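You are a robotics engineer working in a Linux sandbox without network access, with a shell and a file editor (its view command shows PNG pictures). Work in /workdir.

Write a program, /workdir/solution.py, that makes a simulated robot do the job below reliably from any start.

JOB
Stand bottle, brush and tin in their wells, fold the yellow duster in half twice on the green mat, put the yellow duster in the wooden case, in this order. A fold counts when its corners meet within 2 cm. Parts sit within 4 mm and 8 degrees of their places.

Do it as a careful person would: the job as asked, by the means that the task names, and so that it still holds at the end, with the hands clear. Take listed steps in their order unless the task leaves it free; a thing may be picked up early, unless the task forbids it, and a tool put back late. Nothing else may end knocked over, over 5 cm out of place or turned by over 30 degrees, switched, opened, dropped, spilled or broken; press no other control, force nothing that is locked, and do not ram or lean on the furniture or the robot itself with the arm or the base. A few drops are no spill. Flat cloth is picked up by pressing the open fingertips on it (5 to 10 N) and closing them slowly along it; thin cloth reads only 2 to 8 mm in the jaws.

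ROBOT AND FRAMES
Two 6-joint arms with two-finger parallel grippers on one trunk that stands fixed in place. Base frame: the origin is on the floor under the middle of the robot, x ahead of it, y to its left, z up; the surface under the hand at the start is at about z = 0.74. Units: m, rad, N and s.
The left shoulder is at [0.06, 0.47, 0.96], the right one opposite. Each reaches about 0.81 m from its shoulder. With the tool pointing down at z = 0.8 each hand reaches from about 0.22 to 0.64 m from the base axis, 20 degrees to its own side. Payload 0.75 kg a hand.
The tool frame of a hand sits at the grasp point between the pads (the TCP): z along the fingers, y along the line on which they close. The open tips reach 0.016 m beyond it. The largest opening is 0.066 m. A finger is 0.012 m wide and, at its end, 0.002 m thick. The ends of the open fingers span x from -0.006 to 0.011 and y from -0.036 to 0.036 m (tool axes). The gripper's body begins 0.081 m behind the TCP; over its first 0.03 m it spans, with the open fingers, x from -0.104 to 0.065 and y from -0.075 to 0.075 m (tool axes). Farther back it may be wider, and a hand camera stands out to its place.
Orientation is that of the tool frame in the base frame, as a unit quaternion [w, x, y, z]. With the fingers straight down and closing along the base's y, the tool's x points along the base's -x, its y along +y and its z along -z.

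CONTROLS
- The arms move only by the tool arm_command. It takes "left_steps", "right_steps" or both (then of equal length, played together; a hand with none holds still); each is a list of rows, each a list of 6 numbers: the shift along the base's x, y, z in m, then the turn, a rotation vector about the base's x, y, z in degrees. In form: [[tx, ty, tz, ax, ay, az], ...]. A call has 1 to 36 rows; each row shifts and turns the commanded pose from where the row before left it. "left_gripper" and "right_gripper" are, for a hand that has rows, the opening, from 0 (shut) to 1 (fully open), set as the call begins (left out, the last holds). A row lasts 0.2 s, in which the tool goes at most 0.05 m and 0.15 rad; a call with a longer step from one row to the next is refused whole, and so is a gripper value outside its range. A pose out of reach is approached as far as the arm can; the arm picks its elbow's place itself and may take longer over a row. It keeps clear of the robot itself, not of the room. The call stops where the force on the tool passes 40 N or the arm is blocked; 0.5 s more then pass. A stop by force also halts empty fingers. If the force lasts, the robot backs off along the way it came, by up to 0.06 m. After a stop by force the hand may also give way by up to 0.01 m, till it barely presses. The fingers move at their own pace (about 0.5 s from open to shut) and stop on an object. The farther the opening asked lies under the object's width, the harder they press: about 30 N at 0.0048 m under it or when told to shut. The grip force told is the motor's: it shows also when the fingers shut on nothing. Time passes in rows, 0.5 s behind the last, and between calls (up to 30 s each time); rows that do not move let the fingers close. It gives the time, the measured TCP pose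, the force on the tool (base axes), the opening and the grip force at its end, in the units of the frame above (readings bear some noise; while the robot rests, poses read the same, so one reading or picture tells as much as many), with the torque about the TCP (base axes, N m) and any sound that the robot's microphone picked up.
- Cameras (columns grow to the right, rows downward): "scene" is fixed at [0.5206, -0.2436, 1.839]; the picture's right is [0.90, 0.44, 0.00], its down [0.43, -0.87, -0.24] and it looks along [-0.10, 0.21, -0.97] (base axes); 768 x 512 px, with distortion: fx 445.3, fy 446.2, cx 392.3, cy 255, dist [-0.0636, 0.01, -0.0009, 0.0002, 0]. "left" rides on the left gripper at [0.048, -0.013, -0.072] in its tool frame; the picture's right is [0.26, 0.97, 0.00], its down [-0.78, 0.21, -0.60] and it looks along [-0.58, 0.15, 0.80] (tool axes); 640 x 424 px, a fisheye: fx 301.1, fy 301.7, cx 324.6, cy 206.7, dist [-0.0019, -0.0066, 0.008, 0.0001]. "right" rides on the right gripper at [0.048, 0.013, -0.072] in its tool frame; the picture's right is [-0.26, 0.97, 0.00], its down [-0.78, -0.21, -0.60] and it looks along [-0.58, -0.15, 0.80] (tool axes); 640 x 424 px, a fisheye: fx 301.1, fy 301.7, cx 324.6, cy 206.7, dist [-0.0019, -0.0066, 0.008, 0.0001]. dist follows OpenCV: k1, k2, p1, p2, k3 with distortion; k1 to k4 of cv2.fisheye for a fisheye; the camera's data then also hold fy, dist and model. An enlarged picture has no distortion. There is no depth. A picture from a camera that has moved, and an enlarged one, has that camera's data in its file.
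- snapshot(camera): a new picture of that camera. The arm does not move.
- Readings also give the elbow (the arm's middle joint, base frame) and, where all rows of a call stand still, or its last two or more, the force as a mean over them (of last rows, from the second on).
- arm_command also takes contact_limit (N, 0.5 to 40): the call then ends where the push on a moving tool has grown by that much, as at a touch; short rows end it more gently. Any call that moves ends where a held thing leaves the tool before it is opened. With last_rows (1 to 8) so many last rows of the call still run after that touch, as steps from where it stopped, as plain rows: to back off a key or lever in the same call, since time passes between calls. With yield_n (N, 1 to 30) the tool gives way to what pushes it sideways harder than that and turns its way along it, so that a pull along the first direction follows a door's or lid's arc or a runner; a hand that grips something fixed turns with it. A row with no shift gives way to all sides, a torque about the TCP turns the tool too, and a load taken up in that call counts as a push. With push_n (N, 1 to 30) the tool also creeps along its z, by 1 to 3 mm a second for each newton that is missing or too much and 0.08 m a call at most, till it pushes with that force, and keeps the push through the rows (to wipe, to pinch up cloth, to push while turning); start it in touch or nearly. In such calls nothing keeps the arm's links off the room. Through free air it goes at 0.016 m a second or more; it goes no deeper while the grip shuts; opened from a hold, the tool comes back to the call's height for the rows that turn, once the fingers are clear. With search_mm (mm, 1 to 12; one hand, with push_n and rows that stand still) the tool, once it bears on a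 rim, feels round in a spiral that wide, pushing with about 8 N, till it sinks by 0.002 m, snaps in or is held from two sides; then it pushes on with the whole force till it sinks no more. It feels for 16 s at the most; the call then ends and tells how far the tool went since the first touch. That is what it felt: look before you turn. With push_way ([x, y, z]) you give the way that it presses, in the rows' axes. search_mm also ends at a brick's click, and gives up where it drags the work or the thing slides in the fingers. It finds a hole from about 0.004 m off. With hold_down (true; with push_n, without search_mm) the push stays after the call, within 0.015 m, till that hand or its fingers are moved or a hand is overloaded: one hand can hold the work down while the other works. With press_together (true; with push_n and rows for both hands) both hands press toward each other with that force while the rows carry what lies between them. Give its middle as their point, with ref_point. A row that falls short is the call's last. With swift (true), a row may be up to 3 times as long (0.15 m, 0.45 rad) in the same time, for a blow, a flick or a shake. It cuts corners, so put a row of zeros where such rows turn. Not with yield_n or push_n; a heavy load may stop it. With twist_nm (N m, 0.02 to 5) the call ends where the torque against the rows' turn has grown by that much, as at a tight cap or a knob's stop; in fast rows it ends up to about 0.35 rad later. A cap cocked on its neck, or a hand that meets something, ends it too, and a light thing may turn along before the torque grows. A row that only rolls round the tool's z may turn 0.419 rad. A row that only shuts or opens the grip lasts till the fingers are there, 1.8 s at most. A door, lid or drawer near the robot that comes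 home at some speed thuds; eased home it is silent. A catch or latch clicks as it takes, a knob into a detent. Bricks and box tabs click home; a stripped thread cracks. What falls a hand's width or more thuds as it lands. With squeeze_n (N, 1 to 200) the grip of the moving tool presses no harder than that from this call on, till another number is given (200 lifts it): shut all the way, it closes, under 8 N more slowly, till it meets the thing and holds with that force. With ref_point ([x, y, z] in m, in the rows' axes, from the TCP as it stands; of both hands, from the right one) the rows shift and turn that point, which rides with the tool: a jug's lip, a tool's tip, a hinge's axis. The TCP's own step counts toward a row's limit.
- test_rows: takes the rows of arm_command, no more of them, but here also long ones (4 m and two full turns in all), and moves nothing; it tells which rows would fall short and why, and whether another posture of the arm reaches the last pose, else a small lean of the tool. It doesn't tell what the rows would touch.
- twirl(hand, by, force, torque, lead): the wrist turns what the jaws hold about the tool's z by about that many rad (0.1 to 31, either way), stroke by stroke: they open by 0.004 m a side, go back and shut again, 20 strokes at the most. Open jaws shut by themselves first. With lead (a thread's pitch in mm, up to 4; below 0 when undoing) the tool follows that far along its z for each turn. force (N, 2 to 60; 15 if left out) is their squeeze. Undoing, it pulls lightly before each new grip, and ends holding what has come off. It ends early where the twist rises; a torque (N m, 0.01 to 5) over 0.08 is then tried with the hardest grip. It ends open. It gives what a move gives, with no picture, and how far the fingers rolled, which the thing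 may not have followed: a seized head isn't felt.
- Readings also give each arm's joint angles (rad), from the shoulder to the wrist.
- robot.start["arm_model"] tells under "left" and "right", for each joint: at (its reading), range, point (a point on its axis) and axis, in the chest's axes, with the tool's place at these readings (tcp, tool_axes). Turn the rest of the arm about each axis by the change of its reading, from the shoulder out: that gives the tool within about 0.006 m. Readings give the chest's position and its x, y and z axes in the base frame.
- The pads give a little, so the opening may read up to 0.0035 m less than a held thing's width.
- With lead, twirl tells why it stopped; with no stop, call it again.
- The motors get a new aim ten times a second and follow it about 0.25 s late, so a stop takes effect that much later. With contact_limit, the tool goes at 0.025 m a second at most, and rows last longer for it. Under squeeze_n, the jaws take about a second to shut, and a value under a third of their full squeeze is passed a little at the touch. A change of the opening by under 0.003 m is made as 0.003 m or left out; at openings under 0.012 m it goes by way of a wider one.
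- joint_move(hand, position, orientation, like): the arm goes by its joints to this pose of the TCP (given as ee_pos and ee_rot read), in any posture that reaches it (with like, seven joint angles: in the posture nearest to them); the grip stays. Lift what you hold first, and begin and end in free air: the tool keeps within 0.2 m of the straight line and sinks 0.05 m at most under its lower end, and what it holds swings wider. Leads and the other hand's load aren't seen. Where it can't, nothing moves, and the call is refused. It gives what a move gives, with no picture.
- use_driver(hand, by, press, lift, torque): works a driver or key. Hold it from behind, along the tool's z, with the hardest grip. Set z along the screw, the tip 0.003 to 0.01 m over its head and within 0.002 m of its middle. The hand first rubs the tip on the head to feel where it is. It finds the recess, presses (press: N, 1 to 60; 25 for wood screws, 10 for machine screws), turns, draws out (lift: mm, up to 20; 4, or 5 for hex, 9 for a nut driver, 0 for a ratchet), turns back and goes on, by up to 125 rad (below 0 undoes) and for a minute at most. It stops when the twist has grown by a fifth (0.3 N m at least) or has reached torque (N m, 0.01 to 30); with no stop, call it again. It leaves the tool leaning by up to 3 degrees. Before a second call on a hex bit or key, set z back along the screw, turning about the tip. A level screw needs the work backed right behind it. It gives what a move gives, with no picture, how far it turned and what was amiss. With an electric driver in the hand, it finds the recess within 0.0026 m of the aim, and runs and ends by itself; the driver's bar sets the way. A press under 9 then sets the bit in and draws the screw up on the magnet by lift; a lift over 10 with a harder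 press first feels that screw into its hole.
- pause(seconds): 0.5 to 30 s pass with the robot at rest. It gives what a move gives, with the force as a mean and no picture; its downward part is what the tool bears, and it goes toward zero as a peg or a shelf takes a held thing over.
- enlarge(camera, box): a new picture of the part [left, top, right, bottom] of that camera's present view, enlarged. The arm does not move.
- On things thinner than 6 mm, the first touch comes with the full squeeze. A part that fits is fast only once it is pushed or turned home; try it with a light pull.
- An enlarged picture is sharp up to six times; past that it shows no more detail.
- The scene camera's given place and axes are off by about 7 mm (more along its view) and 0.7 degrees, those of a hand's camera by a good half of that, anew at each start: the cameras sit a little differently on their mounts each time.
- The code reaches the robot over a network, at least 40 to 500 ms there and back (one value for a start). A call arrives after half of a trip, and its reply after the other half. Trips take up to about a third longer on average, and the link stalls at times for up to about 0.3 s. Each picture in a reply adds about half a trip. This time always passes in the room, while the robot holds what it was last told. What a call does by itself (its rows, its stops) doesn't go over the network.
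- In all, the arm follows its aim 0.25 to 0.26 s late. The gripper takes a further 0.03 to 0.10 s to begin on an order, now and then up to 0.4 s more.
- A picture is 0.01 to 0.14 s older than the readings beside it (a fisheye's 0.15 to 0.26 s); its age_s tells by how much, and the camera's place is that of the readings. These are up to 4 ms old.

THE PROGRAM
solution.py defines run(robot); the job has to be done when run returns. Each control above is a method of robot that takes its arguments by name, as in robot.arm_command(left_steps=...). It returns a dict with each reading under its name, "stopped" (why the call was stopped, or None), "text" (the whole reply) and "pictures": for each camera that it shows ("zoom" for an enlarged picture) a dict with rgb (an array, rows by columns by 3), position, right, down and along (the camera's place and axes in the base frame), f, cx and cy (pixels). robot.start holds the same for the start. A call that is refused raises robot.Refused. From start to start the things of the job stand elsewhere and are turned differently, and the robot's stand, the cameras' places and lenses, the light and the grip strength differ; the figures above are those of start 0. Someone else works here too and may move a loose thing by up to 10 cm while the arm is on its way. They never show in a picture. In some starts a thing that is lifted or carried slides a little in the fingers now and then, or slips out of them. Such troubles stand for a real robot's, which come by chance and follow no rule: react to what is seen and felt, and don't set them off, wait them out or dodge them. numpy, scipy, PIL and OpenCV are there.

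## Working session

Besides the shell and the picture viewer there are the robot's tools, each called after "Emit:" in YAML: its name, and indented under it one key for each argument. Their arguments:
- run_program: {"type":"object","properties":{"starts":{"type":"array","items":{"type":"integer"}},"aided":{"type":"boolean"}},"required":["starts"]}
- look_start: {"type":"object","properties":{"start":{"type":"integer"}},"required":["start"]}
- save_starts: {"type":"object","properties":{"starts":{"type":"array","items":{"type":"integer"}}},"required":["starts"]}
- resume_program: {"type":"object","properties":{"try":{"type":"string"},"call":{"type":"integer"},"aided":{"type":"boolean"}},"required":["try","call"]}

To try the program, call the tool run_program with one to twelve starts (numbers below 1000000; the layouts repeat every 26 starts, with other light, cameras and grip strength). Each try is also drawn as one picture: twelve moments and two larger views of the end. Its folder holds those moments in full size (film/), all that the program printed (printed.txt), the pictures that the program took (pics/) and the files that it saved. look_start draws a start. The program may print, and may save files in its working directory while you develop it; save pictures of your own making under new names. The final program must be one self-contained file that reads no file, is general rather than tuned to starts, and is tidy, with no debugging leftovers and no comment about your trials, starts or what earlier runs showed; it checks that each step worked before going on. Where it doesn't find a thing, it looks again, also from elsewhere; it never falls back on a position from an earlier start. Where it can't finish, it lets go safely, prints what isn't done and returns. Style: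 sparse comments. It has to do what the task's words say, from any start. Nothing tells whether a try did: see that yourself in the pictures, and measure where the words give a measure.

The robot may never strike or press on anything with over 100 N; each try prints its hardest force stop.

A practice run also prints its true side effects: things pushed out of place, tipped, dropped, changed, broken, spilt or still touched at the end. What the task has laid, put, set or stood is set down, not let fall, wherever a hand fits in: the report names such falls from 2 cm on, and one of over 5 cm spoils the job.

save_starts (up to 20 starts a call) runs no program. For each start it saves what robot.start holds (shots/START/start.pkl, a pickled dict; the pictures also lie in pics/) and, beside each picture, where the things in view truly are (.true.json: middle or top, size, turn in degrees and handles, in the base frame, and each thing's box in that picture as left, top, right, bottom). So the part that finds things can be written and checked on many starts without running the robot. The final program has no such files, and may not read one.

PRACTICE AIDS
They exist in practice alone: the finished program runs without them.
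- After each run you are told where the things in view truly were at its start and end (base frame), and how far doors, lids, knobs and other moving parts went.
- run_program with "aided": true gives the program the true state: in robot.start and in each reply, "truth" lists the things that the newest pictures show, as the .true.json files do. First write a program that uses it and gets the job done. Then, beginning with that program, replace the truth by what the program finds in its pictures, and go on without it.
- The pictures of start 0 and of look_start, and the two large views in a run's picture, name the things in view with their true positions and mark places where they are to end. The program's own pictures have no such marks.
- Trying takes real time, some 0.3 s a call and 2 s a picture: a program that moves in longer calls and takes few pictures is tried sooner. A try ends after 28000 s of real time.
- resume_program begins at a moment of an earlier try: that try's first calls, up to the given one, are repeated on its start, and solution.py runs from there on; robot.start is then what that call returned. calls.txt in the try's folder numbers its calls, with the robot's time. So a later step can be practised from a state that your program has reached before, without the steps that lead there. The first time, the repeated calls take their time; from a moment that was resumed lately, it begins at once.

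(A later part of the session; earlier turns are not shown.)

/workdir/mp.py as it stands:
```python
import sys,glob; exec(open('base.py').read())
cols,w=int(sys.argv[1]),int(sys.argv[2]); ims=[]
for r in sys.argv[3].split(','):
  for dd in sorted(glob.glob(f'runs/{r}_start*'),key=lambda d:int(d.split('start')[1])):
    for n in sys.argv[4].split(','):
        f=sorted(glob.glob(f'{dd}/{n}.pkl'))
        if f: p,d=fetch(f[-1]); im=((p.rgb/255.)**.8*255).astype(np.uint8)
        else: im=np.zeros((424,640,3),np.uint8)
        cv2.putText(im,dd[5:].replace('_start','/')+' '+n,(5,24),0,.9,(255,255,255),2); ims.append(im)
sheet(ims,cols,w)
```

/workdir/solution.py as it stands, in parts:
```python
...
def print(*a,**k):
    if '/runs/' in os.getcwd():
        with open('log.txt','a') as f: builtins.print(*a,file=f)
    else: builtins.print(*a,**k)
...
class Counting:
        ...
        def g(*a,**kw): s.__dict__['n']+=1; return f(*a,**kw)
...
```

```bash
cd /workdir && cat > r2.py <<'E'
import re,glob,sys,numpy as np
def nums(l): return np.array([float(x) for x in re.findall(r'-?\d+',l[l.index('[['):l.index(']]')])]).reshape(-1,3)
for r in sys.argv[1:]:
  for d in sorted(glob.glob(f'runs/{r}_start*'),key=lambda d:int(d.split('start')[1])):
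    L=[l.strip() for l in open(d+'/log.txt')]; g=lambda p:[nums(l) for l in L if l.startswith(p) and '[[' in l]
    if not g('CASE') or not g('shut'): continue
    c=lambda k:np.c_[-k[:,1],k[:,0]]; a=g('shut')[-1][:,:2]; V=[l for l in L if l.startswith('V ')]
    f=lambda x:';'.join('%d,%d'%tuple(p) for p in x)
    print(r,d.split('start')[1].rjust(2),V[0] if V else '','shut',f(a),*(['| turn',f(g('turned')[-1][:,:2]-a)] if g('turned') else []),'| in',f(c(g('in')[-1])-a),'| CASE',f(c(g('CASE')[-1])-a))
E
python3 r2.py 074 076 079 081 082 091; grep -A32 'def stow' runs/082_start0/solution.py | grep -v '^ *keep'
```

```text
074  0 V 1 -2 shut -4,4;24,-7;9,-12 | in 0,-12;-19,27;1,18 | CASE 0,-12;-19,27;1,18
074  3 V 1 -6 shut 0,1;-2,-23;-6,-14 | in -2,-5;21,16;17,-2 | CASE -2,-5;21,16;17,-2
074 10 V 2 -7 shut -5,4;13,-11;-10,-7 | in 0,-10;3,13;23,-10 | CASE 0,-10;3,13;24,-9
074 13 V 2 0 shut -5,6;-1,4;-15,33 | in -1,-15;-12,-9;-25,-59 | CASE -1,-15;-12,-9;-25,-58
074 22 V 0 4 shut 0,0;30,-6;18,0 | in 0,-5;-26,32;-15,6 | CASE 0,-5;-26,32;-15,6
074 28 V 0 -4 shut -6,-1;16,-1;-28,17 | in 6,-7;-23,19;15,-55 | CASE 6,-7;-22,19;15,-55
076  0 V 0 shut -8,5;8,6;-30,16 | in 4,-16;-12,-12;17,-59 | CASE 4,-16;-12,-12;17,-59
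076  2 V 0 shut 1,-4;18,4;-20,24 | in -1,7;-28,19;-8,-46 | CASE -1,7;-28,19;-8,-45
076  5 V 1 shut 0,2;9,1;-21,22 | in -3,-5;-13,1;-3,-49 | CASE -3,-5;-13,1;-3,-49
076 10 V 2 shut -8,-3;22,3;-9,-4 | in 9,-5;-31,5;14,-18 | CASE 9,-5;-31,7;13,-17
076 13 V 1 shut -5,2;20,-4;0,16 | in 2,-11;-14,20;-16,-20 | CASE 2,-11;-14,20;-16,-20
076 22 V 3 shut -1,6;25,14;-10,34 | in -4,-9;-46,12;-33,-46 | CASE -4,-9;-46,12;-33,-44
079  0 V 0 shut 4,7;0,7;-7,4 | turn -2,2;-1,1;-1,-2 | in -15,-16;-11,-19;-1,-31 | CASE -15,-16;-11,-18;-1,-31
079  2 V 0 shut 9,0;0,9;-5,5 | turn 1,3;-1,-1;-8,5 | in -16,1;-13,-18;-15,-33 | CASE -16,1;-13,-17;-15,-33
079  3 V 1 shut 9,-2;-2,13;-7,13 | turn 1,3;-5,-1;-10,-1 | in -9,8;-11,-20;-11,-36 | CASE -9,8;-11,-20;-11,-36
079  5 V 0 shut 5,5;21,31;12,20 | turn -2,1;-12,5;-12,4 | in -12,-7;-54,-29;-39,-36 | CASE -12,-7;-54,-29;-39,-37
079 10 V 0 shut 7,11;5,2;-20,7 | turn -4,1;-1,-1;-26,2 | in -18,-5;-5,3;-2,-61 | CASE -18,-4;-5,3;-2,-61
079 22 V 1 shut 12,-2;5,4;0,-1 | turn 0,3;-1,1;-7,2 | in -11,14;-6,0;-5,-12 | CASE -11,15;-6,1;-5,-11
079 28 V 1 shut 2,6;2,22;-12,19 | turn -2,0;-12,-2;-16,1 | in -10,-7;-24,-33;-13,-51 | CASE -10,-7;-24,-33;-13,-51
    def stow(self, edge, s, case):
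        """Pinch the middle of the folded edge and draw the duster over the wall into the case."""
        rig, arm = self.rig, self.rig.left
        depth, width, tilt = 0.02, 0.033, 0.17
        self.skew = max(0, wrap(heading(s) - heading(edge - s * 0.04 - SHOULDER["left"])) + np.pi / 2 - 2.72)
        rig.travel({arm: self.clamp(edge + s * (depth - 0.01) + UP * 0.05, s, width, tilt)}, grips={arm: width}, rest=1)
        outline = self.outline(arm, edge)
        point = edge + s * (depth - ((outline and outline.edge(edge, -s, 0.02)) or 0))
        rig.land({arm: self.clamp(point + UP * width * np.sin(tilt), s, width, tilt)}, 0.003)
        for opening in [*np.linspace(width, 0.009, 6)[1:], 0.0]:
            ahead = (point - arm.tip) @ s - max(opening, 0.004) / 2 + 0.001
            rig.nudge({arm: s * np.clip(ahead, 0, 0.008)}, 2, 1, grips={arm: opening})
        rig.nudge({arm: np.zeros(3)}, 2, 0)
        arm.resync()
        arm.follow([self.clamp(point - s * 0.005 + UP * 0.02, s, 0, tilt), self.clamp(point - s * 0.025 + UP * 0.04, s, 0, 0.3)],
                   0.01, free=False, holding=True)
        way, middle = case.R[:, 1], case @ [-0.03, 0, 0]
        route, at, facing = [], point - s * 0.025, heading(-s)
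        profile = np.array([(-0.18, 0.04, 0.3), (-0.12, 0.06, 0.45), (0.0, 0.06, 0.45), (0.045, 0.045, 0.35), (0.056, 0.016, 0.2)])
        while (at - middle) @ way < 0.04:
            lead = np.clip(wrap(heading(middle + way * ((at - middle) @ way + 0.09) - at) - facing, 2 * np.pi), -0.9, 0.9)
            at, facing = at + flat(facing + lead) * 0.01, facing + 0.01 * np.sin(lead) / 0.085
            high, lean = (np.interp((at - middle) @ way, profile[:, 0], profile[:, i]) for i in (1, 2))
            route.append(self.clamp(at + UP * high, -flat(facing), 0, lean))
            if (at - middle) @ way > -0.16 and not hasattr(self, 'f'): self.f = len(route), facing  #dev
        arm.follow(route[:self.f[0]], 0.012, holding=True, rest=1); route = route[self.f[0]:]  #dev
        gaps(rig, 'turned %d' % np.degrees(self.f[1]), heading(-way), ALL); keep(rig.look(cube(arm.tip, [.15, .15, 0])), 'turned')  #dev
        arm.follow(route + [self.clamp(middle + way * 0.056 + UP * 0.016, -way, 0, 0.2)], 0.012, holding=True, rest=1)
        arm.grip(0.018, 5)
        arm.follow([arm.aim + UP * 0.02, arm.aim + UP * 0.09], 0.01)Traceback (most recent call last):
  File "/workdir/r2.py", line 9, in <module>
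    print(r,d.split('start')[1].rjust(2),V[0] if V else '','shut',f(a),*(['| turn',f(g('turned')[-1][:,:2]-a)] if g('turned') else []),'| in',f(c(g('in')[-1])-a),'| CASE',f(c(g('CASE')[-1])-a))
                                                                                                                                                  ~~~~~~~^^^^
IndexError: list index out of range
```

```bash
cd /workdir && grep -h "gaps(rig, *'\(in\|CASE\|turned\|shut\)" runs/074_start0/solution.py runs/079_start0/solution.py runs/082_start0/solution.py | sed 's/.*gaps/gaps/' | cut -c1-90; for r in 079 081 082; do for f in runs/${r}_start*/log.txt; do echo "$r/$(echo $f | sed 's/.*start//;s/\/.*//'):$(grep -E '^(shut|turned|CASE)' $f | sed 's/, /,/g;s/\],\[/;/g;s/[][]//g;s/ max.*//' | tr '\n' '|' )"; done; done; python3 mp.py 5 380 082 case
```

```text
gaps(rig, 'shut %.1f %s' % (arm.width * 1e3, mm(arm.tip + s * arm.width / 2 - point, headi
gaps(rig, 'in %.1f' % (arm.width * 1e3), heading(-way), ALL)  #dev
gaps(rig, 'CASE', heading(-way), ALL); print(mm(case.inv() @ rig.true[2])[:2])  #dev
gaps(rig, 'shut %.1f %s' % (arm.width * 1e3, mm(arm.tip + s * arm.width / 2 - point, headi
gaps(rig, 'turned %d' % np.degrees(facing), heading(-way), ALL); keep(rig.look(cube(at, [.
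gaps(rig, 'in %.1f' % (arm.width * 1e3), heading(-way), ALL)  #dev
gaps(rig, 'CASE', heading(-way), ALL); print(mm(case.inv() @ rig.true[3])[:2])  #dev
gaps(rig, 'shut %.2f %.2f %.1f' % (self.skew, arm.q[5], arm.width * 1e3), heading(s), ALL)
gaps(rig, 'turned %d' % np.degrees(self.f[1]), heading(-way), ALL); keep(rig.look(cube(arm
gaps(rig, 'CASE', heading(-way), ALL); print(mm(case.inv() @ rig.true[3])[:2])  #dev
079/0:shut 1.9 -2,1,2 4,7,5;0,7,9;-7,4,8|turned -265 2,9,5;-1,8,7;-8,2,8|CASE -9,11,9;-11,11,12;-27,8,9|
079/10:shut 1.9 1,2,2 7,11,4;5,2,12;-20,7,9|turned -267 3,12,5;4,1,14;-46,9,3|CASE 7,11,4;5,0,14;-54,22,0|
079/13:
079/2:shut 2.7 2,2,2 9,0,1;0,9,4;-5,5,5|turned -268 10,3,1;-1,8,5;-13,10,5|CASE 1,7,1;-8,13,7;-28,20,2|
079/22:shut 5.0 5,1,2 12,-2,3;5,4,12;0,-1,9|turned -264 12,1,3;4,5,10;-7,1,10|CASE 13,-1,3;5,1,13;-12,5,12|
079/28:shut 3.0 4,1,2 2,6,1;2,22,4;-12,19,4|turned -266 0,6,1;-10,20,5;-28,20,3|CASE -1,8,1;-11,22,5;-32,25,0|
079/3:shut 8.3 3,0,1 9,-2,4;-2,13,1;-7,13,3|turned -261 10,1,4;-7,12,2;-17,12,2|CASE 6,0,4;-7,13,6;-23,18,0|
079/5:shut 2.4 0,3,3 5,5,3;21,31,7;12,20,2|turned -284 3,6,4;9,36,5;0,24,5|CASE -2,7,8;2,33,25;-17,27,23|
081/0:shut 0.02 2.89 8.6 3,6,4;-5,-23,22;0,-21,11|turned -266 -8,3,4;22,2,22;19,5,11|CASE -7,5,5;19,-9,22;18,-3,13|
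081/10:shut 0.11 2.90 1.6 5,10,2;2,-4,14;-21,-4,11|turned -268 -11,3,2;3,5,13;10,-23,12|CASE -2,14,1;9,5,14;-18,-21,12|
081/13:shut 0.10 2.96 3.2 2,-2,0;0,-5,7;0,0,10|turned -269 0,4,0;3,2,7;-1,0,10|CASE -1,4,0;1,2,7;-5,-3,10|
081/2:shut 0.05 2.93 1.9 8,5,0;7,8,6;-1,8,7|turned -266 -9,9,1;-10,7,6;-9,-7,7|CASE -2,13,1;-3,12,8;-15,-4,8|
081/22:shut 0.05 2.95 2.9 4,1,0;6,6,3;3,14,4|turned -267 -2,4,1;-5,4,4;-12,2,5|CASE -1,-4,1;-3,-3,5;-9,0,6|
081/28:shut 0.01 2.93 3.4 14,27,1;26,23,2;23,20,4|turned -267 -29,9,1;-27,15,3;-24,13,5|CASE -26,18,1;-23,21,6;-23,15,7|
081/3:shut 0.09 2.94 5.9 5,5,1;-12,6,8;-10,-1,6|turned -267 -7,6,2;-5,-18,5;-3,-23,6|CASE -7,7,1;-25,-22,6;-29,-33,7|
081/5:shut 0.21 2.93 3.1 0,5,3;4,12,5;0,10,6|turned -270 -5,1,3;-12,-3,5;-10,-4,6|CASE -8,-3,4;-16,-6,5;-17,-14,5|
081/7:
082/0:shut 0.24 -2.76 2.6 10,5,4;3,10,10;-2,5,8|turned -264 8,6,4;0,11,8;-6,9,8|CASE 2,10,5;-5,14,11;-19,21,8|
082/10:shut 0.37 -2.73 4.2 7,8,0;7,12,11;4,-1,3|turned -267 5,9,0;4,12,10;2,1,3|CASE 3,9,0;0,15,8;-7,9,7|
082/13:shut 0.37 -2.75 2.3 3,6,1;-14,15,2;-12,-3,5|turned -267 2,6,1;-17,13,0;-12,-4,5|CASE 0,8,2;-19,19,1;-19,7,7|
082/2:shut 0.41 -2.75 1.9 3,10,0;23,20,2;11,25,4|turned -267 3,9,0;21,22,2;3,27,5|CASE 6,7,0;28,15,12;-3,44,0|
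082/22:shut 0.33 -2.75 2.9 6,3,0;4,15,5;-4,16,6|turned -269 6,3,0;2,15,5;-6,16,7|CASE 4,2,0;-1,14,6;-9,16,7|
082/28:shut 0.36 -2.74 3.8 3,4,1;5,19,3;1,20,4|turned -268 2,5,0;-2,20,2;-7,25,4|CASE 0,4,1;-6,21,0;-12,27,1|
082/29:shut 0.23 -2.76 3.0 9,3,1;6,6,4;-2,15,4|turned -265 8,4,1;3,7,4;-9,17,4|CASE 2,7,2;-3,12,6;-16,25,1|
082/3:shut 0.38 -2.76 1.7 0,6,0;18,24,6;6,15,4|turned -269 2,5,1;15,26,4;-10,22,5|CASE 5,6,0;20,25,3;-14,32,0|
082/5:shut 0.58 -2.76 2.2 7,6,1;18,24,10;11,24,10|turned -272 7,7,0;18,25,8;6,28,8|CASE 12,5,0;25,24,8;-8,50,5|
082/7:shut 0.20 -2.73 8.6 6,6,3;6,14,14;6,-3,8|turned -264 5,6,3;1,12,15;1,-2,7|CASE 1,8,6;-3,14,15;-7,3,9|
```

View /workdir/v/a.png

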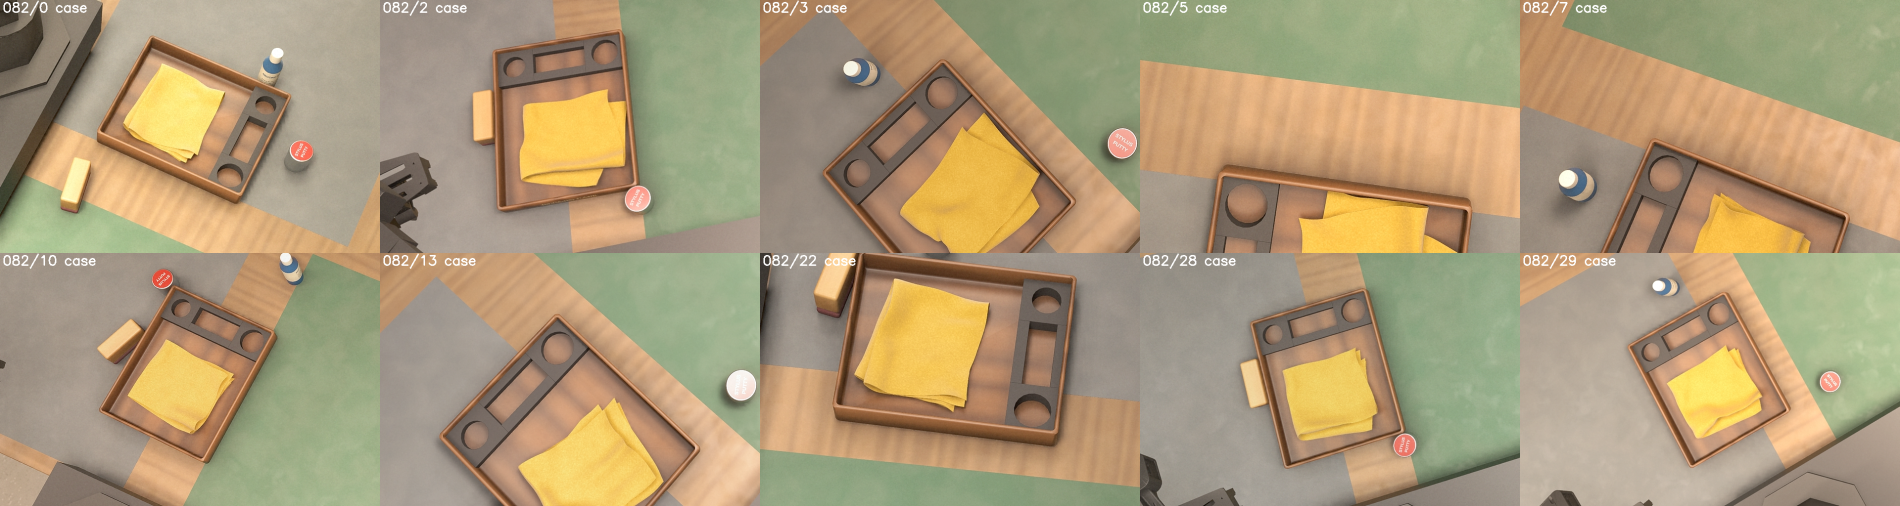

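```bash
cd /workdir && sed -n '/def stow/,/CASE/p' runs/074_start0/solution.py | grep -v '#dev'; sed -n '/def clamp/,/def stow/p' runs/082_start0/solution.py; sed -n '/def stow/,/CASE/p' runs/079_start0/solution.py | grep -v '#dev' | tail -14
```

```text
    def stow(self, edge, s, case):
        """Pinch the middle of the folded edge and draw the duster over the wall into the case."""
        rig, arm = self.rig, self.rig.left
        depth, width, tilt = [(0.02, 0.033, 0.17), (0.016, 0.03, 0.25), (0.026, 0.039, 0.12)][self.V % 3]
        rig.travel({arm: self.clamp(edge + s * (depth - 0.01) + UP * 0.05, s, width, tilt)}, grips={arm: width}, rest=1)
        outline = self.outline(arm, edge)
        point = edge + s * (depth - ((outline and outline.edge(edge, -s, 0.02)) or 0))
        rig.land({arm: self.clamp(point + UP * width * np.sin(tilt), s, width, tilt)}, 0.003)
        for opening in [*np.linspace(width, 0.009, 6)[1:], 0.0]:
            ahead = (point - arm.tip) @ s - max(opening, 0.004) / 2 + 0.001
            rig.nudge({arm: s * np.clip(ahead, 0, 0.008)}, 2, 1, grips={arm: opening})
        rig.nudge({arm: np.zeros(3)}, 2, 0)
        arm.resync()
        arm.follow([self.clamp(point - s * 0.005 + UP * 0.02, s, 0, tilt), self.clamp(point - s * 0.03 + UP * 0.045, s, 0, 0.45)],
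                   0.01, free=False, holding=True)
        way, middle = case.R[:, 1], case @ [-0.03, 0, 0]
        route = [(-0.22, 0.05, 0.45), (-0.12, 0.06, 0.45), (0.0, 0.06, 0.45), (0.045, 0.045, 0.35), (0.056, 0.016, 0.2)]
        arm.follow([self.clamp(middle + way * ahead + UP * high, -way, 0, lean) for ahead, high, lean in route], 0.015,
                   holding=True, rest=1)
        arm.grip(0.018, 5)
        arm.follow([arm.aim + UP * 0.02, arm.aim + UP * 0.09], 0.01)
    def clamp(self, point, inward, width=0.0, tilt=0.17):
        """The left hand's pose across the folded edge, with its inner fingertip at the point."""
        across = rot_z(-self.skew) @ inward
        lean = rot(np.cross(across, UP) * tilt)
        return self.rig.left.reach(point - lean @ across * width / 2, lean @ tool_axes(heading(across) + np.pi / 2))

    def stow(self, edge, s, case):
                   0.01, free=False, holding=True)
        way, middle = case.R[:, 1], case @ [-0.03, 0, 0]
        route, at, facing = [], point - s * 0.025 + UP * 0.04, heading(-s)
        entry = middle - way * 0.2
        while norm((entry - at)[:2]) > 0.02:
            lead = np.clip(wrap(heading(entry - at) - facing), -0.9, 0.9)
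            at, facing = at + flat(facing + lead) * 0.02, facing + 0.02 * np.sin(lead) / 0.085
            route.append(self.clamp(at, -flat(facing), 0, 0.3))
        arm.follow(route, 0.012, holding=True, rest=1)
        route = [(-0.12, 0.06, 0.45), (0.0, 0.06, 0.45), (0.045, 0.045, 0.35), (0.056, 0.016, 0.2)]
        arm.follow([self.clamp(middle + way * ahead + UP * high, -way, 0, lean) for ahead, high, lean in route], 0.015,
                   holding=True, rest=1)
        arm.grip(0.018, 5)
        arm.follow([arm.aim + UP * 0.02, arm.aim + UP * 0.09], 0.01)
```

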